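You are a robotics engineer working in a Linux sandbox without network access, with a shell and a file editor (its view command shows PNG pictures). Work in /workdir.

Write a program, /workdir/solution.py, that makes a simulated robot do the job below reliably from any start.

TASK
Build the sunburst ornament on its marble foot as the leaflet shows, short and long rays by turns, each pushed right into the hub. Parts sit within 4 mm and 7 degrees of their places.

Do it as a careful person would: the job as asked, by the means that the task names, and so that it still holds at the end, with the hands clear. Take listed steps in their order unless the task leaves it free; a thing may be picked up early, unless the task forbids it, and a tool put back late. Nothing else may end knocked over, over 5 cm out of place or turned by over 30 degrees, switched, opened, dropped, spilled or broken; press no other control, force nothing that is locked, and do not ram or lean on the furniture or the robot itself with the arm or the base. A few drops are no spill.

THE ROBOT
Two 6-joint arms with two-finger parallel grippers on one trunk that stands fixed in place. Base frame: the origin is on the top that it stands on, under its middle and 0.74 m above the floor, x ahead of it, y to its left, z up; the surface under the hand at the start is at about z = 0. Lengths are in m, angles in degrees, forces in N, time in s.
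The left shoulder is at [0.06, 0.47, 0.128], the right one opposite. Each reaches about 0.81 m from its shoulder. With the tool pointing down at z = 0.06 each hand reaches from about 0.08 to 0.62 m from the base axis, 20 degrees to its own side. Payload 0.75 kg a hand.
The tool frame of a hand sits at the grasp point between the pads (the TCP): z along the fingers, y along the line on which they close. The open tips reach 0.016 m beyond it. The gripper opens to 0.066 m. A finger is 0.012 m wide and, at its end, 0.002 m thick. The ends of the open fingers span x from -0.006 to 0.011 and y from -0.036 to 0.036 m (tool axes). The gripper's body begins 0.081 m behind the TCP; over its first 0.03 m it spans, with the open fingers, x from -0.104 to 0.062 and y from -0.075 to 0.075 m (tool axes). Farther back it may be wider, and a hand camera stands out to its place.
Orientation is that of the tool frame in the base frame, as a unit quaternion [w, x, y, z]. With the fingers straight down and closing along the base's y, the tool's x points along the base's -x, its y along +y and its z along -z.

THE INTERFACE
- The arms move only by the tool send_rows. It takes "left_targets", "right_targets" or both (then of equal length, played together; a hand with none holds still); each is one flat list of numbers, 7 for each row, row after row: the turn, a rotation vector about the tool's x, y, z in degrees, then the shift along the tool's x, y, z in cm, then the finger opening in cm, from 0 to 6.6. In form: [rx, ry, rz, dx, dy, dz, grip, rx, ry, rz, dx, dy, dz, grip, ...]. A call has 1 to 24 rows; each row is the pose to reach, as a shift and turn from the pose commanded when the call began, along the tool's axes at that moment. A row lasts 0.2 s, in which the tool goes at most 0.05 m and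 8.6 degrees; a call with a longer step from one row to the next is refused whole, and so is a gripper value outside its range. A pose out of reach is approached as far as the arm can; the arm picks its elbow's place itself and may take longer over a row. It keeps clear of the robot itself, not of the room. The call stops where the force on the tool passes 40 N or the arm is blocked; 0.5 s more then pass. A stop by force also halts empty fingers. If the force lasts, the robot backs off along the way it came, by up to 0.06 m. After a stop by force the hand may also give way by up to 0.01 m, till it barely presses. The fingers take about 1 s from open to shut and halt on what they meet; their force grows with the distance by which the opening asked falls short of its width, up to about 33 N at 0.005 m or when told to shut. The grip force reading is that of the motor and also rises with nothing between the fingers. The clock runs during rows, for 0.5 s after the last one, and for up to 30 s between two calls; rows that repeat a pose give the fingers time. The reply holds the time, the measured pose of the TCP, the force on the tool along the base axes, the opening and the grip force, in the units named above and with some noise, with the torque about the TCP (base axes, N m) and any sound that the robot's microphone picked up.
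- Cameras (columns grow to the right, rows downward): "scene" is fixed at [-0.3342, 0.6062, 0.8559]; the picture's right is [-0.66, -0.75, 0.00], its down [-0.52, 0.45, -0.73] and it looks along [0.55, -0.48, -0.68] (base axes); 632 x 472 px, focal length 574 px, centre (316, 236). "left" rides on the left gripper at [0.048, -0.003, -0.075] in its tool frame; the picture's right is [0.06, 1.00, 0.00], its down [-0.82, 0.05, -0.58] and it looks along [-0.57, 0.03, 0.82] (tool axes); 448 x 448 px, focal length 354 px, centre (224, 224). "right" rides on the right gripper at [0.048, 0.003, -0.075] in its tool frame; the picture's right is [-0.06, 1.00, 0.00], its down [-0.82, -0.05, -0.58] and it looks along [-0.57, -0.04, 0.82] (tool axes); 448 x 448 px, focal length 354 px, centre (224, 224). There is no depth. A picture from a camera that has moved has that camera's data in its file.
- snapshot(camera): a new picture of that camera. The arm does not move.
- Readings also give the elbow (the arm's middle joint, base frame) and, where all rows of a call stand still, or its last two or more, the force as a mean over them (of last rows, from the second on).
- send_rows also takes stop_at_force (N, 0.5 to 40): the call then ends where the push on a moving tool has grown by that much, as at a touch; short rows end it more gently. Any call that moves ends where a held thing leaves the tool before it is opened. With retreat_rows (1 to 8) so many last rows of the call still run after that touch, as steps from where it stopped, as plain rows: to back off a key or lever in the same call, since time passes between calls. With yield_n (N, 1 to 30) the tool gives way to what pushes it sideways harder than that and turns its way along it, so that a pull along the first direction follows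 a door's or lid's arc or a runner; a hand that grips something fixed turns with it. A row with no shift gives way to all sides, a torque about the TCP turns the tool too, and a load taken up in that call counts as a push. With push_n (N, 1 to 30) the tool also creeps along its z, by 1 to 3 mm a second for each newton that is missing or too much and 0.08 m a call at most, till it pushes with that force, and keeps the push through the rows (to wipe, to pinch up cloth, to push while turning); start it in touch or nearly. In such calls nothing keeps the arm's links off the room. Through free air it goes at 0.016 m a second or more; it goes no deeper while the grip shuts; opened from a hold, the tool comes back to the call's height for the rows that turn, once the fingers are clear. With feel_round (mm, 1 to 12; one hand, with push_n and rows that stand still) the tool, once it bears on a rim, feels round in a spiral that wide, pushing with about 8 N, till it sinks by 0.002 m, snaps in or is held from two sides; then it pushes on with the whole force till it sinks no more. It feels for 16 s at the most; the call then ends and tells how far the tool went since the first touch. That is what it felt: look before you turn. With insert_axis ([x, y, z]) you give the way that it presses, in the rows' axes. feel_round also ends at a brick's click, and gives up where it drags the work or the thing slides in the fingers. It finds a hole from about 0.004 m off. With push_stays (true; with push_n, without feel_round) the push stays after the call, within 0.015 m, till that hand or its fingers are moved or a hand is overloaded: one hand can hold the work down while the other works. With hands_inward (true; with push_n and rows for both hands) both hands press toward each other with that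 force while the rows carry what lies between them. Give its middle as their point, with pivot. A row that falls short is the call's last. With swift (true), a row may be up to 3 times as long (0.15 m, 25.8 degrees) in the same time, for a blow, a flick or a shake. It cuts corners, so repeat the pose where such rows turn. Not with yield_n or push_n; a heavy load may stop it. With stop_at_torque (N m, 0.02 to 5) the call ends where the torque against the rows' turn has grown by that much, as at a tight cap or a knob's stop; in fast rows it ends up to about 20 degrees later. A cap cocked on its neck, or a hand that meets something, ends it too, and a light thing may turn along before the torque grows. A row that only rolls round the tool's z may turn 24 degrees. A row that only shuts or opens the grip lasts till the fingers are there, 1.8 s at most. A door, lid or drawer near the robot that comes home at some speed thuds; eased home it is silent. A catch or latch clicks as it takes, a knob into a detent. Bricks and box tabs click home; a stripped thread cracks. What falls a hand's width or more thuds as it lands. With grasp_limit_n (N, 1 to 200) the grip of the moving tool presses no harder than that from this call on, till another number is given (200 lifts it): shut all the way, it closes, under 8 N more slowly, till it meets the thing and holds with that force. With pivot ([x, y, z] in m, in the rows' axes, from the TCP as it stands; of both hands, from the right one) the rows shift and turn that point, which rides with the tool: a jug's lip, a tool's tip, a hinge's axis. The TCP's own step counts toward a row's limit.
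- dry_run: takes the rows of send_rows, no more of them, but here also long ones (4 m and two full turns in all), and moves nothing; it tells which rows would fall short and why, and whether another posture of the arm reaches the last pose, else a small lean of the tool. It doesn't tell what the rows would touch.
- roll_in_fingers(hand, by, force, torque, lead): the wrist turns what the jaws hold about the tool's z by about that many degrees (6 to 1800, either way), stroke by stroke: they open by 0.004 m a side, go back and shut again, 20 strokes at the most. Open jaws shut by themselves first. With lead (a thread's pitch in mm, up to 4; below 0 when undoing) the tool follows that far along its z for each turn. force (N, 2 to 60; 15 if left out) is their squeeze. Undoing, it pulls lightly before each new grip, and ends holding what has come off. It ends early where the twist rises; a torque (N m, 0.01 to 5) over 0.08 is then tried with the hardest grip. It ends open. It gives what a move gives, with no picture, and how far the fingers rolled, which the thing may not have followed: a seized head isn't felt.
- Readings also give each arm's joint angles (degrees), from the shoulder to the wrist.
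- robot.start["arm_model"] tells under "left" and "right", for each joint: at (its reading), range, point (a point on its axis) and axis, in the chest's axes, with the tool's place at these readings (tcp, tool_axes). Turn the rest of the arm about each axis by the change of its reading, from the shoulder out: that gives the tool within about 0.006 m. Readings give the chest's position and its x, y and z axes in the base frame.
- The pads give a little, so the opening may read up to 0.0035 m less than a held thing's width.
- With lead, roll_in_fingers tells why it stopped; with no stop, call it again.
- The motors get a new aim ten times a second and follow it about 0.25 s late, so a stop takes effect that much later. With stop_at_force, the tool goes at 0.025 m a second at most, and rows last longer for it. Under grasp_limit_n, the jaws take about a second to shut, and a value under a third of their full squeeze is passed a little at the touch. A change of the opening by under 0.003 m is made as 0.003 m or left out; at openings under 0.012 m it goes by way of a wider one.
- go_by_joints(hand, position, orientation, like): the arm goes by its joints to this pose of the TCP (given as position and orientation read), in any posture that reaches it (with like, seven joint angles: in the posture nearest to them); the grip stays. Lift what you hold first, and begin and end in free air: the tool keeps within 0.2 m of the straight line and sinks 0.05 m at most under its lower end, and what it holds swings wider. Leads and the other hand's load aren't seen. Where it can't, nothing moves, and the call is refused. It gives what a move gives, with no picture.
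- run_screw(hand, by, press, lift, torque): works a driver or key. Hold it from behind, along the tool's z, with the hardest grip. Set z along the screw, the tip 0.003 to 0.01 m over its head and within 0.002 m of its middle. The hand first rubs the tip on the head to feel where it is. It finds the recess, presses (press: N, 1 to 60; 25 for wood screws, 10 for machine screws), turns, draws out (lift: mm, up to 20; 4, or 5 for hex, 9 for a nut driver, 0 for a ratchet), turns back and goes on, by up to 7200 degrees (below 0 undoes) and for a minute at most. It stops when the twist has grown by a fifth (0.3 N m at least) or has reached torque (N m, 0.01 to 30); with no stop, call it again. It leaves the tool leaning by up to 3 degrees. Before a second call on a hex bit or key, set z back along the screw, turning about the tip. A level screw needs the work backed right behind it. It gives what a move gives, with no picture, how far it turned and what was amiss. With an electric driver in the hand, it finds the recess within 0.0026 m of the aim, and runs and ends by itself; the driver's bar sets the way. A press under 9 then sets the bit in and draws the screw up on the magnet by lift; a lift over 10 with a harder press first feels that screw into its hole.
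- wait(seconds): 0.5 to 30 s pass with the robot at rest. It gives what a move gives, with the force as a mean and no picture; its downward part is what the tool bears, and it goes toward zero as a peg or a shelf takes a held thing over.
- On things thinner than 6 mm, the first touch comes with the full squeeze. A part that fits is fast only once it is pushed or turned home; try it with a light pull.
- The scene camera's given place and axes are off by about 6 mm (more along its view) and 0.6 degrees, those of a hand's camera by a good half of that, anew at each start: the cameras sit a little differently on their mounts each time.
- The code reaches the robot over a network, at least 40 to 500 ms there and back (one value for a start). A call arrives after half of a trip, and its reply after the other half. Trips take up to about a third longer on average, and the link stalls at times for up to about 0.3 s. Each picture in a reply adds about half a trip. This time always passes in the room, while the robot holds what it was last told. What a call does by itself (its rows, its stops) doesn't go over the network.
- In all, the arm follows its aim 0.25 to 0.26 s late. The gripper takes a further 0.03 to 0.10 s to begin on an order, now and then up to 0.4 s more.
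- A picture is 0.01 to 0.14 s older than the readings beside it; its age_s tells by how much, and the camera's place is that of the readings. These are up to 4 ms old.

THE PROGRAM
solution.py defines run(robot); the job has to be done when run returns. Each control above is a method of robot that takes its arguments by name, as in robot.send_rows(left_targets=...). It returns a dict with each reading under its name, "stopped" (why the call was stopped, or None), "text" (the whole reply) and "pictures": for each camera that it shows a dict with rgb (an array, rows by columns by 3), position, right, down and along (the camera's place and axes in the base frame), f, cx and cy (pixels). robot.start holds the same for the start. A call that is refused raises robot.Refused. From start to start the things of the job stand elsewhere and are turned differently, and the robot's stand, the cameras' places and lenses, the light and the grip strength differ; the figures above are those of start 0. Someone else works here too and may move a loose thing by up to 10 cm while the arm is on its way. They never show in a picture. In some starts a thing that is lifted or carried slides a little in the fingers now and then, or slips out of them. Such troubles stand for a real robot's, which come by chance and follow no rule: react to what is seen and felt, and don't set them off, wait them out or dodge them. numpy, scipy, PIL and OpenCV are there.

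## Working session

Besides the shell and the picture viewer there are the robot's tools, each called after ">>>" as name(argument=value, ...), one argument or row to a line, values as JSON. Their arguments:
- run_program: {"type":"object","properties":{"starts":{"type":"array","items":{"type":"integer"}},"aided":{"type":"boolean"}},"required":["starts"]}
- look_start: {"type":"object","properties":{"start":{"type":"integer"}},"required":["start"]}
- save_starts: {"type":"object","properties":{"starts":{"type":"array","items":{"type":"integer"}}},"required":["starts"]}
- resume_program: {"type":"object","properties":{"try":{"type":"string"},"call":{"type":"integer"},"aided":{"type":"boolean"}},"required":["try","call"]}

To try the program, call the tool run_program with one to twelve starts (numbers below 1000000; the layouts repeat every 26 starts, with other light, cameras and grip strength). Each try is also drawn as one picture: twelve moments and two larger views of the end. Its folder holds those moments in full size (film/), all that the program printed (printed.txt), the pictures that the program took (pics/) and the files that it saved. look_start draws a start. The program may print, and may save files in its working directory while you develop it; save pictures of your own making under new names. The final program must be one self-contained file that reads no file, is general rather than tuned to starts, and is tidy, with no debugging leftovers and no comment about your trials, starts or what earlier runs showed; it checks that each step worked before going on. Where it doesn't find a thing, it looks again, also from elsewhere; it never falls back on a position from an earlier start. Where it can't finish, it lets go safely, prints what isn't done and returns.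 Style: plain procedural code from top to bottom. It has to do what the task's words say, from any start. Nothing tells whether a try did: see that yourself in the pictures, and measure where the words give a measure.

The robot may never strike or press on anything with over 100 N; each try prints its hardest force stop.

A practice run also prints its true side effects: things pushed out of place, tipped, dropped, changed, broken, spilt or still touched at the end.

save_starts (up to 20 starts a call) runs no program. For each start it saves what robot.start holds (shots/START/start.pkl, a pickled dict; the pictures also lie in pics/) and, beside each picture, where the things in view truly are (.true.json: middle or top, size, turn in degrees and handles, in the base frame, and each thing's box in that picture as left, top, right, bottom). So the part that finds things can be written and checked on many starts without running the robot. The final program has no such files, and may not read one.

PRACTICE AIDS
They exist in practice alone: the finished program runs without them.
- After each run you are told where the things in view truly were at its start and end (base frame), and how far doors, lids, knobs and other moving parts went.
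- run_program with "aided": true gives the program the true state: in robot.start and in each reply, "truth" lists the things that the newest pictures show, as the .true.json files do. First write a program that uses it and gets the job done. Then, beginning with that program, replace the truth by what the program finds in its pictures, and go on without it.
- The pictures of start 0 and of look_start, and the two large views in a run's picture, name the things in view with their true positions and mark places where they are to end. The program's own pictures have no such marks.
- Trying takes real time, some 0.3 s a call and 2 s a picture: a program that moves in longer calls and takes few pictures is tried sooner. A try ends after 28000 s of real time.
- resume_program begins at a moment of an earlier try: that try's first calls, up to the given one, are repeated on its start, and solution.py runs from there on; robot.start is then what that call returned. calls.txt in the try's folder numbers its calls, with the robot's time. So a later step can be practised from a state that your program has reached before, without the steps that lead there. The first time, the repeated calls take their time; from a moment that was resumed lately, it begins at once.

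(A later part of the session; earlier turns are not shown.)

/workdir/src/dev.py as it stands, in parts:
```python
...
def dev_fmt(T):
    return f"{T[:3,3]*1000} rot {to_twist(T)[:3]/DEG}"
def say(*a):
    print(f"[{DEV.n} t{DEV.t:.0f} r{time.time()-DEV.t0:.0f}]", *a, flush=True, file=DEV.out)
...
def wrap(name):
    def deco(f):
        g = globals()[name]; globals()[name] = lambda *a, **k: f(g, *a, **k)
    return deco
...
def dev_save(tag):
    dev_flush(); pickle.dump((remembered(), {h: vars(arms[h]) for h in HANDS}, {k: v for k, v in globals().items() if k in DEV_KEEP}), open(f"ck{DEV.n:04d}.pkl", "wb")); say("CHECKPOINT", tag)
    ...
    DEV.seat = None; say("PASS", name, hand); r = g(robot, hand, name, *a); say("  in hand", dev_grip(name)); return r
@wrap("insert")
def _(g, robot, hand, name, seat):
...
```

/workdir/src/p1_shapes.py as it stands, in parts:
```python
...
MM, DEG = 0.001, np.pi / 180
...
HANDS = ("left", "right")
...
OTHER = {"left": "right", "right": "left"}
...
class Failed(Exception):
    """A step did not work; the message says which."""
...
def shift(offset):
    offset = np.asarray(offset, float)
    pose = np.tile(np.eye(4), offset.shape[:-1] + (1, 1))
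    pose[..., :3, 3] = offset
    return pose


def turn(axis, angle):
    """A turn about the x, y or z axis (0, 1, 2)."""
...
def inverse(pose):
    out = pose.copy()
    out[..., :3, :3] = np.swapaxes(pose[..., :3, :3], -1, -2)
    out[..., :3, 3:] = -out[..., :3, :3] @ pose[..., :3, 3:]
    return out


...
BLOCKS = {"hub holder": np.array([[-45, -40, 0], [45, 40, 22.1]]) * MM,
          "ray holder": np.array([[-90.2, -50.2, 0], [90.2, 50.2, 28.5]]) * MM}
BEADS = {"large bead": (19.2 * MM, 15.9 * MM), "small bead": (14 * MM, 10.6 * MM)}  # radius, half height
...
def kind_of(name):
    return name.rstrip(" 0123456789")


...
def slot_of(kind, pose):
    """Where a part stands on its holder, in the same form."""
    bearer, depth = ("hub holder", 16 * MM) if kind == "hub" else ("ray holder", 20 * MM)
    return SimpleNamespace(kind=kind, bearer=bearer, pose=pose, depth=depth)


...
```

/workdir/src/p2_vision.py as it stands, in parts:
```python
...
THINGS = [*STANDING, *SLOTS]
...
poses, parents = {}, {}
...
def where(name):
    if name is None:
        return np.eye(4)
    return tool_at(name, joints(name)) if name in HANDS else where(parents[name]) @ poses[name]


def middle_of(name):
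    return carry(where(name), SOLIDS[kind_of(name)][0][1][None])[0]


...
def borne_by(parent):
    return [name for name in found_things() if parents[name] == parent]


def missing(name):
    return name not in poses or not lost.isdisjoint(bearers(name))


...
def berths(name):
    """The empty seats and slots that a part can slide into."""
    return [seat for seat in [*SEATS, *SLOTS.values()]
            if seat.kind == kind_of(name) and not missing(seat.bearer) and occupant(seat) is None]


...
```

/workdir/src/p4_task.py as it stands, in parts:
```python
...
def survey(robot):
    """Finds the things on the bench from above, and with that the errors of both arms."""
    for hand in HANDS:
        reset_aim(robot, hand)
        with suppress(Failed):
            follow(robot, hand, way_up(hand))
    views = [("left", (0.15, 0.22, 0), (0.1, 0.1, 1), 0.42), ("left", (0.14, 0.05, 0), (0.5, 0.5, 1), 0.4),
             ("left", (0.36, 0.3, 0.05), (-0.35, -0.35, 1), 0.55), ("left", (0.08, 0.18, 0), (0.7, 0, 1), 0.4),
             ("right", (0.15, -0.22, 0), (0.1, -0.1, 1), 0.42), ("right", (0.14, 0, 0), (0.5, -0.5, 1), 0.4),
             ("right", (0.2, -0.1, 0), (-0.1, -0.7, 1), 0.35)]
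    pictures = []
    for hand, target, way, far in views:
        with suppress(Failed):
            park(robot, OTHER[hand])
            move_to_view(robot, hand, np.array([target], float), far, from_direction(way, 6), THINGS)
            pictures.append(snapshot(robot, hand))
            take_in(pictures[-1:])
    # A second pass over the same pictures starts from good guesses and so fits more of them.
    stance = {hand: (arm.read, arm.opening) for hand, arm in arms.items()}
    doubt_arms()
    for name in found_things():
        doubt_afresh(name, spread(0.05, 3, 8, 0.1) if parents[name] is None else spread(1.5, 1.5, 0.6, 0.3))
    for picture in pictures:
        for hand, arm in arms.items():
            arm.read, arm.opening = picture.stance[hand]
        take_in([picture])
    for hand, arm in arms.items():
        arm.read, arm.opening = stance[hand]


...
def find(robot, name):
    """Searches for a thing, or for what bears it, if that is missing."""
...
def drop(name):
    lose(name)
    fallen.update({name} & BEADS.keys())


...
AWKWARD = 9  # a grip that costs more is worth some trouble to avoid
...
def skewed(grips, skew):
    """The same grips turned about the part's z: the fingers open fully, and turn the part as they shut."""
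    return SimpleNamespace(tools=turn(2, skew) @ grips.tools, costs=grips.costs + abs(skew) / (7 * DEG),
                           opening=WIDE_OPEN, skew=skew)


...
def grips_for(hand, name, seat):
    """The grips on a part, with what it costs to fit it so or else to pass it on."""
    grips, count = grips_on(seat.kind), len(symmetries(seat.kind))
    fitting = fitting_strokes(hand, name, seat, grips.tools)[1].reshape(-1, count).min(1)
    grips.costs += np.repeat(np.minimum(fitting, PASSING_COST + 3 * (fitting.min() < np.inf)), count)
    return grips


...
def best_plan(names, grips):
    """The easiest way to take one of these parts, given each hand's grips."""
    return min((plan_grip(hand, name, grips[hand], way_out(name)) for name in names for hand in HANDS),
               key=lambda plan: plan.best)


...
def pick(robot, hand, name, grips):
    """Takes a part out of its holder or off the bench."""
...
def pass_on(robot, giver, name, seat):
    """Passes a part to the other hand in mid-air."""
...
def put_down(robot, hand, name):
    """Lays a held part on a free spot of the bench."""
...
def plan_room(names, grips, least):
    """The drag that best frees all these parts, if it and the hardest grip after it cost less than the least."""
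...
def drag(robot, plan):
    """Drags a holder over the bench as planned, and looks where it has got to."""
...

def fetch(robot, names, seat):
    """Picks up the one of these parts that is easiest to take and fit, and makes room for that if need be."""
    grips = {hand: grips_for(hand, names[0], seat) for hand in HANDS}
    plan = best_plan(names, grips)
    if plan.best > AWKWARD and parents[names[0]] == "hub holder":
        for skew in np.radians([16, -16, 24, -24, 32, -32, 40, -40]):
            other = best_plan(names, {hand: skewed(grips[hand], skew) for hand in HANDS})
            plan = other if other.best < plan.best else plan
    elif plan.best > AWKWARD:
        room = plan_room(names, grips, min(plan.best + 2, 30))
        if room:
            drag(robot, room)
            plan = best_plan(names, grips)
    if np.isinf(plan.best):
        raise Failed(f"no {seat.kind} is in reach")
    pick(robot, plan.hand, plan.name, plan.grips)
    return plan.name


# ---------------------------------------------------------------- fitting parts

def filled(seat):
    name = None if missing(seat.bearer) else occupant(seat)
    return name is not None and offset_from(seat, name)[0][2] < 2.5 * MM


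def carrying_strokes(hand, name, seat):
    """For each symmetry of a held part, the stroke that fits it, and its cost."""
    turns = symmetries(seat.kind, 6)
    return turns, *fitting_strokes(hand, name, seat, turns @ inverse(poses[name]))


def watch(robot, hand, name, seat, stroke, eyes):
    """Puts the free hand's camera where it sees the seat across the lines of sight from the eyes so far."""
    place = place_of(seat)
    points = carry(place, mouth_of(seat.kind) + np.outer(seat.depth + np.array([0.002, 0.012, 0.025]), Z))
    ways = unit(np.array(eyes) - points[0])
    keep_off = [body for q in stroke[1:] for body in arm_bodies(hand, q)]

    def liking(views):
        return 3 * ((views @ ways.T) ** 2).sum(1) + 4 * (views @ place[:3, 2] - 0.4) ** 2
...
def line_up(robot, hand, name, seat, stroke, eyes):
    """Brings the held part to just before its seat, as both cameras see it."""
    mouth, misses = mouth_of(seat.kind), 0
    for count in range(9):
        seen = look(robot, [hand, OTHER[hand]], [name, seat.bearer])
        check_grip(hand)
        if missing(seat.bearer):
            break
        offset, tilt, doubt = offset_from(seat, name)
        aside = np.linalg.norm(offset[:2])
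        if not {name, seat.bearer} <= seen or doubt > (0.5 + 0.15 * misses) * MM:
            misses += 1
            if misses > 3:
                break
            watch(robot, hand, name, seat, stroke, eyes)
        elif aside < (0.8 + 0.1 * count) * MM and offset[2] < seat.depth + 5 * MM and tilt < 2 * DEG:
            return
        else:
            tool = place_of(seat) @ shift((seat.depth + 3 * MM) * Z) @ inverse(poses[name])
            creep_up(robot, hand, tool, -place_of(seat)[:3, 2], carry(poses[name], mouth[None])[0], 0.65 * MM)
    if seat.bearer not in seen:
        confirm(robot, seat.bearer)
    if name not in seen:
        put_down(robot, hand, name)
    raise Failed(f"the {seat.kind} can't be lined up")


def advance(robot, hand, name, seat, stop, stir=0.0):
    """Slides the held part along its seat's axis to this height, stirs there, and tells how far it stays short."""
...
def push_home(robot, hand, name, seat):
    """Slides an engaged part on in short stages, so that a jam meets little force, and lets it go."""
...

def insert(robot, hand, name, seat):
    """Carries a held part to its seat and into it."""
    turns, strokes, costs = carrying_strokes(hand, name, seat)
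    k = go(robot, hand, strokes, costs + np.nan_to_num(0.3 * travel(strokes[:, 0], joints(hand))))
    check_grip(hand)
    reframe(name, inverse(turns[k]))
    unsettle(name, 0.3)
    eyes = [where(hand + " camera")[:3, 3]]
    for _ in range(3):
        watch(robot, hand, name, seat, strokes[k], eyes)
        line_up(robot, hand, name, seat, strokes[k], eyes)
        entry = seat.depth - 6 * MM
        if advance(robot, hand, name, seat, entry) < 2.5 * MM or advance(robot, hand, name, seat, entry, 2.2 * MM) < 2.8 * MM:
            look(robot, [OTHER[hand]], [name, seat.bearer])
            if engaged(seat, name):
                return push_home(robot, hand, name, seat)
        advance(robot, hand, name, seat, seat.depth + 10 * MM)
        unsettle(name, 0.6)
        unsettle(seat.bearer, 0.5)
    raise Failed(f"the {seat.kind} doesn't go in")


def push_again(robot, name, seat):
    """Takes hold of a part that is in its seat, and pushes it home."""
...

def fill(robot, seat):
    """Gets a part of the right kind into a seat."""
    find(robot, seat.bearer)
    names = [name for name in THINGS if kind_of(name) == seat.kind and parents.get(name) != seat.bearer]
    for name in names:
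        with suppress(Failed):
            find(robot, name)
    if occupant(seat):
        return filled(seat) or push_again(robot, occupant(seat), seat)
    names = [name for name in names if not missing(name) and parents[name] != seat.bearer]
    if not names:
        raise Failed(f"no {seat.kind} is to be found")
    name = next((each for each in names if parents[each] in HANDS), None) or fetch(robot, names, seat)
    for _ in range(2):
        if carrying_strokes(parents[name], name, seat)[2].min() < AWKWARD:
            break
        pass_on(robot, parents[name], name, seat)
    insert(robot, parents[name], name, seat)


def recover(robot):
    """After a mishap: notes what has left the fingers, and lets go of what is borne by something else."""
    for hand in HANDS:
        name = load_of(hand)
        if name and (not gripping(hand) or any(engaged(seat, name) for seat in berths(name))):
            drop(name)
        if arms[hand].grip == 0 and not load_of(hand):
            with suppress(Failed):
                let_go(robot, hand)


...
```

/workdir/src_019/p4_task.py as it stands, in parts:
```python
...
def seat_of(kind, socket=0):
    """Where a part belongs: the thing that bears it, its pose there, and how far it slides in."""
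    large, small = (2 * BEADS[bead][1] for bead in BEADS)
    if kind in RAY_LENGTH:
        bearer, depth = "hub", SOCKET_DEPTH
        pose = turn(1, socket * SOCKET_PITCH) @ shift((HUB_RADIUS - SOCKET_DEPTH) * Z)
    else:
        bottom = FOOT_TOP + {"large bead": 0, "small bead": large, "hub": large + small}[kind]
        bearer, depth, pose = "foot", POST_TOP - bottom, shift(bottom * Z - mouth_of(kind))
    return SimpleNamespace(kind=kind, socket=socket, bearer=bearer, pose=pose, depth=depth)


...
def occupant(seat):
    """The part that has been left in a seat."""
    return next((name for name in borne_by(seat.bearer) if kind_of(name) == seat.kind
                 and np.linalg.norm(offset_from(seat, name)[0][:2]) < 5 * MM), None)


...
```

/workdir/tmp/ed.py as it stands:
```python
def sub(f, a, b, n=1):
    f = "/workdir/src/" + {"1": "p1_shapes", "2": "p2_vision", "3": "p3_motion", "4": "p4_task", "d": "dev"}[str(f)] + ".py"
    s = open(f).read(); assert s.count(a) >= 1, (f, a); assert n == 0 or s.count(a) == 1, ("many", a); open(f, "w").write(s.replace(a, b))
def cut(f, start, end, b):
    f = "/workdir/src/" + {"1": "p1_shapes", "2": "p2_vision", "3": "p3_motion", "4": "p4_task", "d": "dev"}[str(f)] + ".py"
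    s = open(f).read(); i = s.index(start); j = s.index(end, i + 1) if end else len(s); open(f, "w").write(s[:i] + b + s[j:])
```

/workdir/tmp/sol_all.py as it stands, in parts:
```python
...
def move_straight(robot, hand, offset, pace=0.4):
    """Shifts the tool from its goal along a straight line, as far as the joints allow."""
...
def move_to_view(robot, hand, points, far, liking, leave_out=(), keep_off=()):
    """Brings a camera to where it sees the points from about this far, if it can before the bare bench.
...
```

```bash
cd /workdir/tmp; cat > e9.py <<'E'
from ed import *
sub(1,'return SimpleNamespace(kind=kind, socket=socket, bearer=bearer, pose=pose, depth=depth)','return SimpleNamespace(kind=kind, socket=socket, bearer=bearer, pose=pose, depth=depth, play=1)')
sub(1,'return SimpleNamespace(kind=kind, bearer=bearer, pose=pose, depth=depth)','return SimpleNamespace(kind=kind, socket=0, bearer=bearer, pose=pose, depth=depth, play=1)')
# fetch moves below the fitting steps
cut(4,'def fetch(robot, names, seat):','# ---------------------------------------------------------------- fitting parts','')
sub(4,'''    with suppress(Failed):
        move_to_view(robot, OTHER[hand], points, 0.16, liking, [name], keep_off)
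''','''    for far in (0.16, 0.26):
        with suppress(Failed):
            move_to_view(robot, OTHER[hand], points, far, liking, [name], keep_off)
            break
''')
sub(4,'doubt > (0.5 + 0.15 * misses) * MM:','doubt > (0.5 + 0.15 * misses) * MM * seat.play:')
sub(4,'elif aside < (0.8 + 0.1 * count) * MM and offset[2] < seat.depth + 5 * MM and tilt < 2 * DEG:','elif aside < (0.8 + 0.1 * count) * MM and offset[2] < seat.depth + 5 * MM and tilt < 2 * DEG * seat.play:')
sub(4,'''def insert(robot, hand, name, seat):
    """Carries a held part to its seat and into it."""''','''def engage(robot, hand, name, seat):
    """Carries a held part to a seat and a little way into it."""''')
sub(4,'''                return push_home(robot, hand, name, seat)
''','''                return
''')
cut(4,'def fill(robot, seat):','def recover(','''def fetch(robot, names, seat):
    """Picks up the one of these parts that is easiest to take and fit, and makes room for that if need be."""
    grips = {hand: grips_for(hand, names[0], seat) for hand in HANDS}
    plan = best_plan(names, grips)
    if plan.best > AWKWARD and parents[names[0]] == "hub holder":
        for skew in np.radians([16, -16, 24, -24, 32, -32, 40, -40]):
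            other = best_plan(names, {hand: skewed(grips[hand], skew) for hand in HANDS})
            plan = other if other.best < plan.best else plan
    elif plan.best > AWKWARD:
        room = plan_room(names, grips, min(plan.best + 2, 2 * AWKWARD))
        if room:
            drag(robot, room)
        elif plan.best > AWKWARD + 3 and seat.kind in BEADS:
            rake(robot, seat.kind)
        plan = best_plan(names, grips)
    if np.isinf(plan.best):
        raise Failed(f"no {seat.kind} is in reach")
    pick(robot, plan.hand, plan.name, plan.grips)
    return plan.name


def bring(robot, names, seat):
    """Gets one of these parts into the mouth of a seat, and tells which."""
    name = next((each for each in names if parents[each] in HANDS), None) or fetch(robot, names, seat)
    for _ in range(2):
        if carrying_strokes(parents[name], name, seat)[2].min() < AWKWARD:
            break
        pass_on(robot, parents[name], name, seat)
    engage(robot, parents[name], name, seat)
    return name


def stow(robot, name):
    """Returns a held part to a free slot of its holder, or else lays it on the bench."""
    slots = [slot for slot in berths(name) if slot.bearer in BLOCKS]
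    if slots:
        bring(robot, [name], slots[0])
        push_home(robot, parents[name], name, slots[0])
    else:
        put_down(robot, parents[name], name)


def rake(robot, bead):
    """Draws a bead that lies behind the arms' reach forward, with the tip of a long ray in its bore."""
    middle = middle_of(bead)
    forward = turn(2, 15 * DEG * np.sign(middle[1]))
    mouth = shift(middle + BEADS[bead][1] * Z) @ forward @ turn(1, 22 * DEG)
    bore = SimpleNamespace(kind="long ray", bearer=bead, depth=13 * MM, play=2,
                           pose=inverse(where(bead)) @ mouth @ shift(-13 * MM * Z))
    rays = [name for name in borne_by("ray holder") if kind_of(name) == bore.kind]
    if not rays or middle[0] > 0.06 or abs(where(bead)[2, 2]) < 0.95:
        return
    ray = bring(robot, rays, bore)
    advance(robot, parents[ray], ray, bore, 0)
    move_straight(robot, parents[ray], 0.07 * forward[:3, 0], 0.12)
    move_straight(robot, parents[ray], 0.04 * mouth[:3, 2], 0.2)
    poses[bead] = shift(0.065 * forward[:3, 0]) @ poses[bead]
    drop(bead)
    stow(robot, ray)
    find(robot, bead)


def fill(robot, seat):
    """Gets a part of the right kind into a seat."""
    for name in map(load_of, HANDS):
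        if name and kind_of(name) != seat.kind:
            stow(robot, name)
    find(robot, seat.bearer)
    names = [name for name in THINGS if kind_of(name) == seat.kind and parents.get(name) != seat.bearer]
    for name in names:
        with suppress(Failed):
            find(robot, name)
    if occupant(seat):
        return filled(seat) or push_again(robot, occupant(seat), seat)
    names = [name for name in names if not missing(name) and parents[name] != seat.bearer]
    if not names:
        raise Failed(f"no {seat.kind} is to be found")
    name = bring(robot, names, seat)
    push_home(robot, parents[name], name, seat)


''')
sub('d','''@wrap("insert")''','''@wrap("rake")
def _(g, robot, name):
    say("RAKE", name); g(robot, name); say("  raked", dev_fmt(where(name))); dev_save("raked")
@wrap("stow")
def _(g, robot, name):
    say("STOW", name); return g(robot, name)
@wrap("engage")''')
E
python3 e9.py; cd ..; ./build.sh; grep -n "def empty_hands" -A6 src/p4_task.py
```

```text
2302 solution.py
680:def empty_hands(robot):
681-    for hand in HANDS:
682-        if load_of(hand):
683-            attempt(robot, put_down, hand, load_of(hand))
684-
685-
686-def build(robot):
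```

>>> run_program(
  starts=[22,19,4,25],
)

```text
start 22: the program ran to its end; ended at 1225 s after 571 calls; force stops 0; side effects: none; picture: runs/027_start22/film.png
truly, at the start (base frame, m): large bead middle [-0.004, 0.27, 0.016], turned 171.0 degrees; small bead middle [-0.034, 0.083, 0.011], turned 124.0 degrees; round hub middle [0.184, 0.187, 0.064], turned -64.0 degrees; short ray middle [0.029, -0.163, 0.049], turned -110.0 degrees; long ray middle [0.068, -0.202, 0.066], turned -110.0 degrees; short ray middle [0.014, -0.204, 0.049], turned -110.0 degrees; long ray middle [0.053, -0.241, 0.066], turned -110.0 degrees; short ray middle [-0.001, -0.245, 0.049], turned -110.0 degrees; long ray middle [0.042, -0.285, 0.066], turned -110.0 degrees; short ray middle [-0.016, -0.287, 0.049], turned -110.0 degrees; leaflet middle [0.433, 0.208, 0.133], turned -86.0 degrees; ray holder middle [0.031, -0.233, 0.014], turned -110.0 degrees; hub holder middle [0.184, 0.187, 0.019], turned -64.0 degrees
truly, at the end (base frame, m): large bead middle [0.14, 0.0, 0.048], turned -150.0 degrees; small bead middle [0.139, 0.0, 0.075], turned 2.0 degrees; round hub middle [0.14, 0.0, 0.126], turned 90.0 degrees; short ray middle [0.14, -0.027, 0.179], turned -139.0 degrees; long ray middle [0.139, 0.058, 0.176], turned -169.0 degrees; short ray middle [0.14, 0.024, 0.18], turned 173.0 degrees; long ray middle [0.142, -0.061, 0.174], turned -180.0 degrees; short ray middle [0.14, -0.058, 0.141], turned 12.0 degrees; long ray middle [0.14, -0.004, 0.203], turned -171.0 degrees; short ray middle [0.419, -0.081, 0.005], turned -25.0 degrees; leaflet middle [0.433, 0.208, 0.133], turned -86.0 degrees; hub holder middle [0.215, 0.21, 0.019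], turned -64.0 degrees; ray holder middle [0.049, -0.241, 0.014], turned -89.0 degrees
the left arm finds no way there
the left arm stopped: out of reach
the left arm stopped: out of reach
the left arm stopped: out of reach
the left arm stopped: out of reach
the left arm stopped: out of reach
the left arm stopped: out of reach
the left arm stopped: out of reach
the right arm finds no way there
the right arm finds no way there
the right arm finds no way there
the right arm finds no way there
the right arm finds no way there
the ray holder is not where it was
Not fitted: short ray in socket -3

start 19: the program ran to its end; ended at 903 s after 456 calls; force stops 1, the hardest at 44 N; side effects: none; picture: runs/027_start19/film.png
truly, at the start (base frame, m): large bead middle [0.022, 0.291, 0.016], turned 86.0 degrees; small bead middle [0.167, 0.308, 0.011], turned -123.0 degrees; round hub middle [0.14, 0.153, 0.064], turned -50.0 degrees; short ray middle [-0.016, -0.114, 0.049], turned -95.0 degrees; long ray middle [0.032, -0.142, 0.066], turned -95.0 degrees; short ray middle [-0.02, -0.157, 0.049], turned -95.0 degrees; long ray middle [0.028, -0.183, 0.066], turned -95.0 degrees; short ray middle [-0.023, -0.201, 0.049], turned -95.0 degrees; long ray middle [0.029, -0.228, 0.066], turned -95.0 degrees; short ray middle [-0.027, -0.245, 0.049], turned -95.0 degrees; marble foot middle [0.14, 0.0, 0.053], turned -90.0 degrees; leaflet middle [0.379, 0.211, 0.133], turned -80.0 degrees; hub holder middle [0.14, 0.153, 0.019], turned -50.0 degrees; ray holder middle [0.004, -0.182, 0.014], turned -95.0 degrees
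truly, at the end (base frame, m): large bead middle [0.14, -0.001, 0.048], turned 152.0 degrees; small bead middle [0.14, 0.001, 0.075], turned -26.0 degrees; round hub middle [0.14, -0.001, 0.126], turned -90.0 degrees; short ray middle [0.14, 0.024, 0.18], turned 178.0 degrees; long ray middle [0.138, -0.061, 0.174], turned -173.0 degrees; short ray middle [0.139, -0.059, 0.141], turned 13.0 degrees; long ray middle [0.14, 0.058, 0.176], turned 170.0 degrees; short ray middle [0.284, -0.344, 0.005], turned -125.0 degrees; long ray middle [0.14, -0.005, 0.203], turned 176.0 degrees; short ray middle [0.14, -0.028, 0.179], turned -139.0 degrees; leaflet middle [0.379, 0.211, 0.133], turned -80.0 degrees; hub holder middle [0.139, 0.151, 0.019], turned -50.0 degrees
the right arm finds no way there
the right arm finds no way there
the right arm finds no way there
the right arm finds no way there
the right arm finds no way there
the long ray is not where it was
the ray holder can't be put back
the ray holder can't be put back
no short ray is in reach
no short ray is in reach
no short ray is in reach
no short ray is in reach
no short ray is in reach
the ray holder can't be put back
the ray holder can't be put back
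the ray holder can't be put back
the ray holder can't be put back
Not fitted: short ray in socket -3

start 4: the program ran to its end; ended at 782 s after 415 calls; force stops 0; side effects: none; picture: runs/027_start4/film.png
truly, at the start (base frame, m): large bead middle [0.26, 0.218, 0.016], turned -26.0 degrees; small bead middle [0.283, 0.114, 0.011], turned -96.0 degrees; round hub middle [0.036, 0.284, 0.064], turned -79.0 degrees; short ray middle [0.18, -0.103, 0.049], turned -107.0 degrees; long ray middle [0.221, -0.141, 0.066], turned -107.0 degrees; short ray middle [0.167, -0.145, 0.049], turned -107.0 degrees; long ray middle [0.208, -0.181, 0.066], turned -107.0 degrees; short ray middle [0.154, -0.187, 0.049], turned -107.0 degrees; long ray middle [0.198, -0.225, 0.066], turned -107.0 degrees; short ray middle [0.141, -0.229, 0.049], turned -107.0 degrees; ray holder middle [0.185, -0.174, 0.014], turned -107.0 degrees; marble foot middle [0.14, 0.05, 0.053], turned -90.0 degrees; leaflet middle [0.435, 0.409, 0.133], turned -84.0 degrees; hub holder middle [0.036, 0.284, 0.019], turned -79.0 degrees
truly, at the end (base frame, m): large bead middle [0.14, 0.049, 0.048], turned 85.0 degrees; small bead middle [0.14, 0.049, 0.075], turned -110.0 degrees; round hub middle [0.14, 0.051, 0.126], turned 90.0 degrees; short ray middle [0.14, 0.077, 0.179], turned -168.0 degrees; long ray middle [0.141, 0.111, 0.174], turned -113.0 degrees; short ray middle [0.141, 0.108, 0.141], turned -176.0 degrees; long ray middle [0.141, 0.054, 0.203], turned -162.0 degrees; short ray middle [0.139, -0.007, 0.143], turned -152.0 degrees; long ray middle [0.139, -0.008, 0.176], turned -171.0 degrees; short ray middle [0.141, 0.025, 0.18], turned -42.0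 degrees; leaflet middle [0.435, 0.409, 0.133], turned -84.0 degrees; ray holder middle [0.185, -0.174, 0.014], turned -107.0 degrees; hub holder middle [0.034, 0.286, 0.019], turned -60.0 degrees
the large bead is not where it was
The ornament is built.

start 25: the program ran to its end; ended at 1007 s after 460 calls; force stops 0; side effects: none; picture: runs/027_start25/film.png
truly, at the start (base frame, m): large bead middle [0.266, -0.088, 0.016], turned -8.0 degrees; small bead middle [-0.031, 0.162, 0.011], turned 53.0 degrees; round hub middle [0.066, 0.237, 0.064], turned -113.0 degrees; short ray middle [0.021, -0.133, 0.049], turned -87.0 degrees; long ray middle [0.073, -0.155, 0.066], turned -87.0 degrees; short ray middle [0.023, -0.177, 0.049], turned -87.0 degrees; long ray middle [0.074, -0.196, 0.066], turned -87.0 degrees; short ray middle [0.025, -0.221, 0.049], turned -87.0 degrees; long ray middle [0.08, -0.241, 0.066], turned -87.0 degrees; short ray middle [0.027, -0.265, 0.049], turned -87.0 degrees; leaflet middle [0.391, 0.247, 0.133], turned -84.0 degrees; ray holder middle [0.05, -0.198, 0.014], turned -87.0 degrees
truly, at the end (base frame, m): large bead middle [0.14, 0.0, 0.048], turned -3.0 degrees; small bead middle [0.14, 0.0, 0.075], turned 95.0 degrees; round hub middle [0.14, 0.0, 0.126], turned -90.0 degrees; short ray middle [0.141, 0.058, 0.142], turned 173.0 degrees; long ray middle [0.139, 0.003, 0.203], turned -20.0 degrees; short ray middle [0.14, -0.057, 0.143], turned 15.0 degrees; long ray middle [0.139, 0.061, 0.174], turned -113.0 degrees; short ray middle [0.14, 0.027, 0.179], turned -66.0 degrees; long ray middle [0.14, -0.058, 0.176], turned -33.0 degrees; short ray middle [0.139, -0.025, 0.18],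 turned -106.0 degrees; leaflet middle [0.391, 0.247, 0.133], turned -84.0 degrees; ray holder middle [0.086, -0.239, 0.014], turned 1.0 degrees; hub holder middle [0.066, 0.235, 0.019], turned -113.0 degrees
the ray holder is not where it was
the ray holder can't be put back
the ray holder can't be put back
the ray holder can't be put back
The ornament is built.
```

```bash
cd /workdir && wc -l src/*.py && cat build.sh && ls runs | tail -20
```

```text
   161 src/dev.py
   402 src/p1_shapes.py
   624 src/p2_vision.py
   380 src/p3_motion.py
   735 src/p4_task.py
  2302 total
#!/bin/bash
# build.sh [final | extra.py]
cd /workdir
cat src/p*.py > solution.py
if [ "$1" != final ]; then cat src/dev.py $1 >> solution.py; fi
python3 -m py_compile solution.py && wc -l solution.py
022_start7
023_start7
024_start11
024_start13
024_start14
024_start18
024_start19
024_start20
024_start22
024_start25
024_start3
024_start4
024_start7
024_start8
025_start22
026_start22
027_start19
027_start22
027_start25
027_start4
```

```bash
cd /workdir && cat src/p4_task.py | head -420
```

```text
# ---------------------------------------------------------------- looking over the bench

BENCH = np.array([[x, y, 0] for x in np.arange(-0.1, 0.51, 0.025) for y in np.arange(-0.55, 0.56, 0.025)])


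def from_direction(way, weight):
    return lambda ways: weight * np.linalg.norm(ways - unit(np.array(way, float)), axis=1)


def look(robot, hands, focus):
    """Takes a picture with each of these hands, and tells which things any of them showed."""
    return take_in([snapshot(robot, hand) for hand in hands], [each for name in focus for each in bearers(name)])


def survey(robot):
    """Finds the things on the bench from above, and with that the errors of both arms."""
    for hand in HANDS:
        reset_aim(robot, hand)
        with suppress(Failed):
            follow(robot, hand, way_up(hand))
    views = [("left", (0.15, 0.22, 0), (0.1, 0.1, 1), 0.42), ("left", (0.14, 0.05, 0), (0.5, 0.5, 1), 0.4),
             ("left", (0.36, 0.3, 0.05), (-0.35, -0.35, 1), 0.55), ("left", (0.08, 0.18, 0), (0.7, 0, 1), 0.4),
             ("right", (0.15, -0.22, 0), (0.1, -0.1, 1), 0.42), ("right", (0.14, 0, 0), (0.5, -0.5, 1), 0.4),
             ("right", (0.2, -0.1, 0), (-0.1, -0.7, 1), 0.35)]
    pictures = []
    for hand, target, way, far in views:
        with suppress(Failed):
            park(robot, OTHER[hand])
            move_to_view(robot, hand, np.array([target], float), far, from_direction(way, 6), THINGS)
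            pictures.append(snapshot(robot, hand))
            take_in(pictures[-1:])
    # A second pass over the same pictures starts from good guesses and so fits more of them.
    stance = {hand: (arm.read, arm.opening) for hand, arm in arms.items()}
    doubt_arms()
    for name in found_things():
        doubt_afresh(name, spread(0.05, 3, 8, 0.1) if parents[name] is None else spread(1.5, 1.5, 0.6, 0.3))
    for picture in pictures:
        for hand, arm in arms.items():
            arm.read, arm.opening = picture.stance[hand]
        take_in([picture])
    for hand, arm in arms.items():
        arm.read, arm.opening = stance[hand]


def search(robot, name):
    """Looks for a thing from one place after another, first near where it was last."""
    last = where(name)[:3, 3] * [1, 1, 0] if name in poses else (0.4 * X + 0.3 * Y if name == "leaflet" else 0.15 * X)
    hope = np.exp(-np.linalg.norm(BENCH - last, axis=1) / 0.1)
    near = np.linalg.norm(BENCH[:, None] - BENCH, axis=2) < 0.08
    for _ in range(14):
        spots = near[(near @ hope).argmax()]
        points = BENCH[spots & (hope > 0.3 * hope[spots].max())]
        hope[spots] *= 0.3
        way, far = ((-0.35, -0.35, 1), 0.55) if name == "leaflet" else (Z + 0.3 * rng.normal(size=3), 0.32)
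        for hand in sorted(HANDS, key=lambda each: 0.3 * bool(load_of(each)) - SIDE[each] * points[:, 1].mean()):
            with suppress(Failed):
                park(robot, OTHER[hand])
                move_to_view(robot, hand, points, far, from_direction(way, 3))
                picture = snapshot(robot, hand)
                take_in([picture])
                hope[tints_at(picture, unexplained(picture, name), BENCH) != UNSEEN] *= 0.25
                break
        if not missing(name):
            return
    raise Failed(f"the {kind_of(name)} is nowhere to be seen")


def find(robot, name):
    """Searches for a thing, or for what bears it, if that is missing."""
    if name not in poses and name in SLOTS:
        name = SLOTS[name].bearer
    for each in reversed(bearers(name)):
        if missing(each):
            search(robot, each)


def lose(name):
    hand_over(name, None)
    lost.add(name)


def drop(name):
    lose(name)
    fallen.update({name} & BEADS.keys())


def confirm(robot, name):
    """Makes sure from nearby that a thing is where it is believed; else it, or what bears it, is lost."""
    root = bearers(name)[-1]
    for _ in range(3):
        if missing(name):
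            break
        middle = middle_of(name)[None]
        for hand in sorted(HANDS, key=lambda each: bool(load_of(each)) - SIDE[each] * middle[0, 1]):
            with suppress(Failed):
                move_to_view(robot, hand, middle, 0.22, from_direction(Z + 0.6 * rng.normal(size=3), 2), [name])
                break
        seen = look(robot, [hand], [name])
        if name in seen:
            return
    else:
        if parents[name] not in HANDS:
            lose(name if root in seen else root)
    raise Failed(f"the {kind_of(name)} is not where it was")


# ---------------------------------------------------------------- choosing grips

PASSING_COST = 3.5  # of passing a part to the other hand
AWKWARD = 9  # a grip that costs more is worth some trouble to avoid


def symmetries(kind, step=12):
    """The turns after which a part is as good as before."""
    spins = turn(2, np.arange(0, 360, 180 if kind == "hub" else step) * DEG)
    return np.concatenate([spins, spins @ turn(0, np.pi)]) if kind in BEADS else spins


def grips_from(rows, frames, width):
    """Tool poses for gripping something this wide, each in all the frames, and their costs.

    A row gives x and z of the pads in the frame, how far out on the fingers that is, roll, lean and cost.
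    """
    x, z, out, roll, lean, costs = np.array(rows, float).T
    tools = (shift(np.outer(x, X) * MM + np.outer(z, Z) * MM) @ turn(0, roll * DEG) @ turn(1, lean * DEG + np.pi)
             @ shift(-PAD_X * X - np.outer(out, Z) * MM))
    return SimpleNamespace(tools=(frames @ tools[:, None]).reshape(-1, 4, 4), costs=np.repeat(costs, len(frames)),
                           opening=width + 0.016, skew=0)


def grip_rows(kind):
    """The ways to hold a part; the deep grips hold best."""
    if kind in BEADS:
        return [(0, 0, out, roll, lean, cost + (lean / 80) ** 2 + abs(roll) / 10)
                for out, cost in ((4, 0), (9, 0.7), (12.5, 2.5)) for lean in range(-90, 91, 6) for roll in (-12, 0, 12)]
    if kind == "hub":
        spots = (0, 10), (0, 22), (0, 30), (-14, 26), (14, 26), (-25, 15), (25, 15)
        return [(x, z, 9, 0, lean, (lean / 110) ** 2 + (z - 10) / 12 + abs(x) / 14)
                for x, z in spots for lean in range(-90, 91, 5)]
    top = RAY_LENGTH[kind] / MM
    by_head = [(0, top - below, out, 0, lean, cost + min(((lean + 15) / 55) ** 2, 1.5))
               for below, out, cost in ((16, 2, 0), (14, 8, 0.8), (10, 8, 2), (15, 12.5, 2.5))
               for lean in range(-120, 121, 10)]
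    return by_head + [(0, z, 6, 0, side * lean, 1.5) for z in ((37,) if top < 100 else (50, 68))
                      for lean in range(70 if z < 40 else 60, 121, 10) for side in (-1, 1)]


def grips_on(kind):
    return grips_from(grip_rows(kind), symmetries(kind), width_of(kind))


def skewed(grips, skew):
    """The same grips turned about the part's z: the fingers open fully, and turn the part as they shut."""
    return SimpleNamespace(tools=turn(2, skew) @ grips.tools, costs=grips.costs + abs(skew) / (7 * DEG),
                           opening=WIDE_OPEN, skew=skew)


def backed_off(tools, distances):
    return slide(tools, -tools[..., :3, 2], distances)


def fitting_strokes(hand, name, seat, tools):
    """Strokes that fit a part held at these tool poses (part axes) and leave it, and their costs."""
    tools, axis = place_of(seat) @ tools, place_of(seat)[:3, 2]
    strokes = postures(hand, np.concatenate([slide(tools, axis, [seat.depth + 0.02, seat.depth / 2, -0.003]),
                                             backed_off(tools, [0.035])], 1))
    return strokes, stroke_costs(hand, strokes, obstacles(hand, [name], False), width_of(seat.kind) + 0.02)


def grips_for(hand, name, seat):
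    """The grips on a part, with what it costs to fit it so or else to pass it on."""
    grips, count = grips_on(seat.kind), len(symmetries(seat.kind))
    fitting = fitting_strokes(hand, name, seat, grips.tools)[1].reshape(-1, count).min(1)
    grips.costs += np.repeat(np.minimum(fitting, PASSING_COST + 3 * (fitting.min() < np.inf)), count)
    return grips


def way_out(name):
    """The shift that frees a part from what bears it."""
    if parents[name] in (None, *HANDS):
        return 0.015 * Z * (parents[name] is None)
    return 0.028 * where(name)[:3, 2]


def plan_grip(hand, name, grips, way):
    """Strokes that take a part with each grip and then shift it this way, and their costs."""
    there = where(name) @ grips.tools
    strokes = postures(hand, np.concatenate([backed_off(there, [0.04, 0.018, 0]), slide(there, way, [1])], 1))
    bodies = obstacles(hand, [], parents[name] == OTHER[hand])
    costs = stroke_costs(hand, strokes, bodies, grips.opening, grips.costs, 2.5)
    return SimpleNamespace(hand=hand, name=name, grips=grips, strokes=strokes, costs=costs,
                           best=costs.min(initial=np.inf))


def best_plan(names, grips):
    """The easiest way to take one of these parts, given each hand's grips."""
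    return min((plan_grip(hand, name, grips[hand], way_out(name)) for name in names for hand in HANDS),
               key=lambda plan: plan.best)


# ---------------------------------------------------------------- taking parts

def gripping(hand):
    return arms[hand].grip == 0 and arms[hand].opening > 1.5 * MM


def check_grip(hand):
    if not gripping(hand):
        raise Failed(f"the {kind_of(load_of(hand))} has slipped out")


def let_go(robot, hand):
    """Opens the fingers as widely as there is room, so that they drag nothing along, and backs off."""
    stroke, bodies = postures(hand, backed_off(where(hand), [0, 0.02])), obstacles(hand)
    set_grip(robot, hand, max(arms[hand].opening + np.array([0.012, 0.018, 0.024, 0.03]), key=lambda opening: min(
        clearance(hand, stroke, bodies, opening).min(), 0.005) + 0.05 * opening))
    move_straight(robot, hand, -0.04 * where(hand)[:3, 2])


def close_on(robot, hand, name, grips, way):
    """Brings the open fingers round a part, watching it, and shuts them."""
    plan, confirmed = plan_grip(hand, name, grips, way), False
    for _ in range(4):
        nearness = np.nan_to_num(0.2 * travel(plan.strokes[:, 0], joints(hand)))
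        k = go(robot, hand, plan.strokes, plan.costs + nearness, grips.opening)
        before = where(name)
        seen = name in look(robot, [hand], [name]) or confirmed and not missing(name)
        if not seen:
            confirm(robot, name)
            confirmed = True
        plan, change = plan_grip(hand, name, grips, way), to_twist(inverse(before) @ where(name))
        if seen and np.isfinite(plan.costs[k]) and np.linalg.norm(change * np.repeat([0.04, 1], 3)) < 0.008:
            break
    else:
        raise Failed(f"the {kind_of(name)} can't be approached")
    for _ in range(2):
        tool = where(name) @ grips.tools[k]
        creep_up(robot, hand, tool, tool[:3, 2], PAD, 1.3 * MM)
        look(robot, [hand], [name])
        if missing(name) or np.linalg.norm((where(name) @ grips.tools[k] - tool)[:3, 3]) < 1.5 * MM:
            break
    set_grip(robot, hand, 0)
    if missing(name) or not gripping(hand) or arms[hand].opening > grips.opening - 0.013:
        set_grip(robot, hand, grips.opening)
        move_straight(robot, hand, -0.04 * where(hand)[:3, 2])
        confirm(robot, name)
        raise Failed(f"the fingers missed the {kind_of(name)}")


def take_over(hand, name):
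    hand_over(name, hand)
    doubt_more(name, spread(1.5, 1.5, 1, 0.3))
    unsettle(name)


def pick(robot, hand, name, grips):
    """Takes a part out of its holder or off the bench."""
    close_on(robot, hand, name, grips, way_out(name))
    way, bearer = way_out(name), parents[name]
    poses[name] = poses[name] @ turn(2, grips.skew)
    take_over(hand, name)
    if grips.skew:
        displace(bearer, poses[bearer] @ turn(2, 0.8 * grips.skew))
    elif bearer:
        unsettle(bearer, 0.3)
    move_straight(robot, hand, way + 0.005 * unit(way), 0.2)
    check_grip(hand)
    look(robot, [hand], [name])
    # A part that has slid down between the fingers may still be in its slot.
    for slot in berths(name):
        offset = offset_from(slot, name)[0]
        if np.linalg.norm(offset[:2]) < 0.01 and offset[2] < slot.depth + 0.008:
            move_straight(robot, hand, (slot.depth + 0.012 - offset[2]) * unit(way), 0.2)


def hold_out(robot, giver, name, grips):
    """Brings a held part to where the other hand can take it, and rules out grips that meet these fingers."""
    taker, tools = OTHER[giver], poses[name] @ grips.tools
    bodies = hand_bodies(np.eye(4), arms[giver].opening) + hand_bodies(shift(-0.02 * Z), arms[giver].opening + 0.014)
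    balls = np.vstack([hand_balls(grips.opening), hand_balls(arms[giver].opening)])
    grips.costs += gap_costs(gaps(carry(tools, balls[:, :3]), balls[:, 3], bodies) - 2 * MM)
    count = 60000
    choice = rng.choice(np.argsort(grips.costs)[:60], count)
    parts = shift(rng.uniform([0.18, -0.15, 0.12], [0.34, 0.15, 0.3], (count, 3)))
    parts[:, :3, :3] = Rotation.from_quat(rng.normal(size=(count, 4))).as_matrix()
    giving = postures(giver, backed_off(parts @ inverse(poses[name]), [0, 0.04]))
    taking = postures(taker, backed_off(parts @ inverse(poses[name]) @ tools[choice], [0.04, 0]))
    room = np.minimum(slack(giver, giving), slack(taker, taking)).min(1)
    costs = grips.costs[choice] + 0.4 * travel(giving[:, 0], joints(giver)) + 0.4 * travel(taking[:, 0], HOME[taker])
    costs = np.where(room > 10 * DEG, costs + 5 * parts[:, 2, 3], np.inf)
    costs[np.argsort(costs)[60:]] = np.inf
    around = {hand: obstacles(hand, [name], False) for hand in HANDS}
    for k in np.flatnonzero(np.isfinite(costs)):
        gap = min(clearance(giver, giving[k], around[giver], grips.opening, name).min(),
                  clearance(taker, taking[k], around[taker], grips.opening).min(),
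                  clearance(taker, taking[k], arm_bodies(giver, giving[k, 0])[:len(LINKS)], grips.opening).min())
        costs[k] += gap_costs(gap - 0.012)
    go(robot, giver, giving, costs)


def pass_on(robot, giver, name, seat):
    """Passes a part to the other hand in mid-air."""
    taker = OTHER[giver]
    grips = grips_for(taker, name, seat)
    hold_out(robot, giver, name, grips)
    check_grip(giver)
    unsettle(name, 0.3)
    look(robot, [giver], [name])
    close_on(robot, taker, name, grips, 0 * Z)
    take_over(taker, name)
    let_go(robot, giver)
    check_grip(taker)
    look(robot, [giver, taker], [name])


def put_down(robot, hand, name):
    """Lays a held part on a free spot of the bench."""
    count, balls = 20000, BALLS[kind_of(name)]
    parts = shift(rng.uniform([0.15, -0.35, 0], [0.4, 0.35, 0], (count, 3)))
    parts[:, :3, :3] = Rotation.from_quat(rng.normal(size=(count, 4))).as_matrix()
    parts[:, 2, 3] = 2 * MM - (carry(parts, balls[:, :3])[..., 2] - balls[:, 3]).min(1)
    tools, centres = parts @ inverse(poses[name]), carry(parts, balls[:, :3])
    strokes = postures(hand, np.concatenate([slide(tools, Z, [0.03, 0]), backed_off(tools, [0.04])], 1))
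    around = obstacles(hand, [], False)
    costs = 100 * centres[..., 2].mean(1) + 100 * (FAR - gaps(centres, balls[:, 3], around[1:]))
    costs += 8 * (1 - np.abs(parts[:, 2, 2])) * (name in BEADS)
    k = go(robot, hand, strokes, stroke_costs(hand, strokes, around, arms[hand].opening + 0.014, costs, 1))
    follow(robot, hand, strokes[k, 1:2], 0.3)
    drop(name)
    let_go(robot, hand)


# ---------------------------------------------------------------- making room

def displace(holder, pose):
    """Notes that a holder has slid over the bench to about this pose."""
    origins.setdefault(holder, poses[holder])
    flat = shift(pose[:3, 3] * [1, 1, 0]) @ turn(2, np.arctan2(pose[1, 0], pose[0, 0]))
    note(holder, None, flat, spread(0.02, 4, 3, 0.05))


def handles_of(holder):
    """Grips in which a holder can't swivel: on two long rays at once, on the keyed hub, or on the hub's pin."""
    if holder == "hub holder" and parents["hub"] == holder:
        return grips_from(grip_rows("hub"), poses["hub"] @ symmetries("hub"), width_of("hub"))
    if holder == "hub holder":
        rows = [(0, 33, 12, 0, lean, (lean / 60) ** 2) for lean in range(-60, 61, 10)]
        return grips_from(rows, turn(2, np.arange(4) * np.pi / 2), 8 * MM)
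    rows = [(0, z, 4, 0, lean, (z - 34) / 8) for z in (34, 40, 46) for lean in range(-100, 101, 5) if abs(lean) > 40]
    slots = [SLOTS[f"long ray {k}"] for k in range(3)]
    frames = [(first.pose + second.pose) / 2 @ turn(2, side * np.pi / 2) for side in (-1, 1)
              for first, second in zip(slots, slots[1:]) if occupant(first) and occupant(second)]
    return grips_from(rows, np.reshape(frames, (-1, 4, 4)), 50 * MM)


def stages_to(holder, end, count):
    change = to_twist(inverse(where(holder)) @ end)
    return where(holder) @ from_twist(np.outer(np.linspace(0, 1, count + 1)[1:], change))


def way_is_clear(holder, end):
    balls, bodies = BALLS[holder], obstacles("left", [holder, *borne_by(holder)], False)
    room = gaps(carry(stages_to(holder, end, 8), balls[:, :3]), balls[:, 3], bodies[1:])
    return room.min() > 0 and room[-1] > 5 * MM


def plan_drag(holder, end):
    """The easiest way to drag a holder to this pose."""
    plans = []
    for hand in HANDS:
        grips, bodies = handles_of(holder), obstacles(hand, [holder, *borne_by(holder)], False)
        tools = stages_to(holder, end, 3) @ grips.tools[:, None]
        strokes = postures(hand, np.concatenate([tools, backed_off(tools[:, -1], [0.04])], 1))
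        grips.costs += stroke_costs(hand, strokes, bodies, grips.opening)
        plans.append(plan_grip(hand, holder, grips, 0 * Z))
    plan = min(plans, key=lambda each: each.best)
    plan.end = end
    return plan


def plan_room(names, grips, least):
    """The drag that best frees all these parts, if it and the hardest grip after it cost less than the least."""
    best = None
    for holder in BLOCKS:
        if missing(holder) or np.linalg.norm(middle_of(holder) - middle_of(names[0])) > 0.3:
            continue
        start = poses[holder]
        for far, yaw, bearing in product(np.arange(0.04, 0.27, 0.04), (0, -25, 25), range(0, 360, 30)):
            effort = 2 + far / 0.08 + abs(yaw) / 30
            end = shift(far * turn(2, bearing * DEG)[:3, 0]) @ start @ turn(2, yaw * DEG)
            if effort > least - 2 or not way_is_clear(holder, end):
                continue
            poses[holder], after = end, 0
            for name in names:
                after = max(after, best_plan([name], grips).best) if effort + after < least else after
            poses[holder] = start
            plan = plan_drag(holder, end) if effort + after < least else None
            if plan and effort + after + plan.best / 2 < least:
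                best, least = plan, effort + after + plan.best / 2
    return best


def drag(robot, plan):
    """Drags a holder over the bench as planned, and looks where it has got to."""
    hand, holder = plan.hand, plan.name
    close_on(robot, hand, holder, plan.grips, 0 * Z)
    held = relative(holder, hand)[0]
    try:
        follow(robot, hand, postures(hand, shift(2 * MM * Z) @ stages_to(holder, plan.end, 20) @ inverse(held)), 0.2)
    finally:
        displace(holder, where(hand) @ held)
    for part in borne_by(holder):
        unsettle(part)
    let_go(robot, hand)
    confirm(robot, holder)


def put_back(robot, holder):
```

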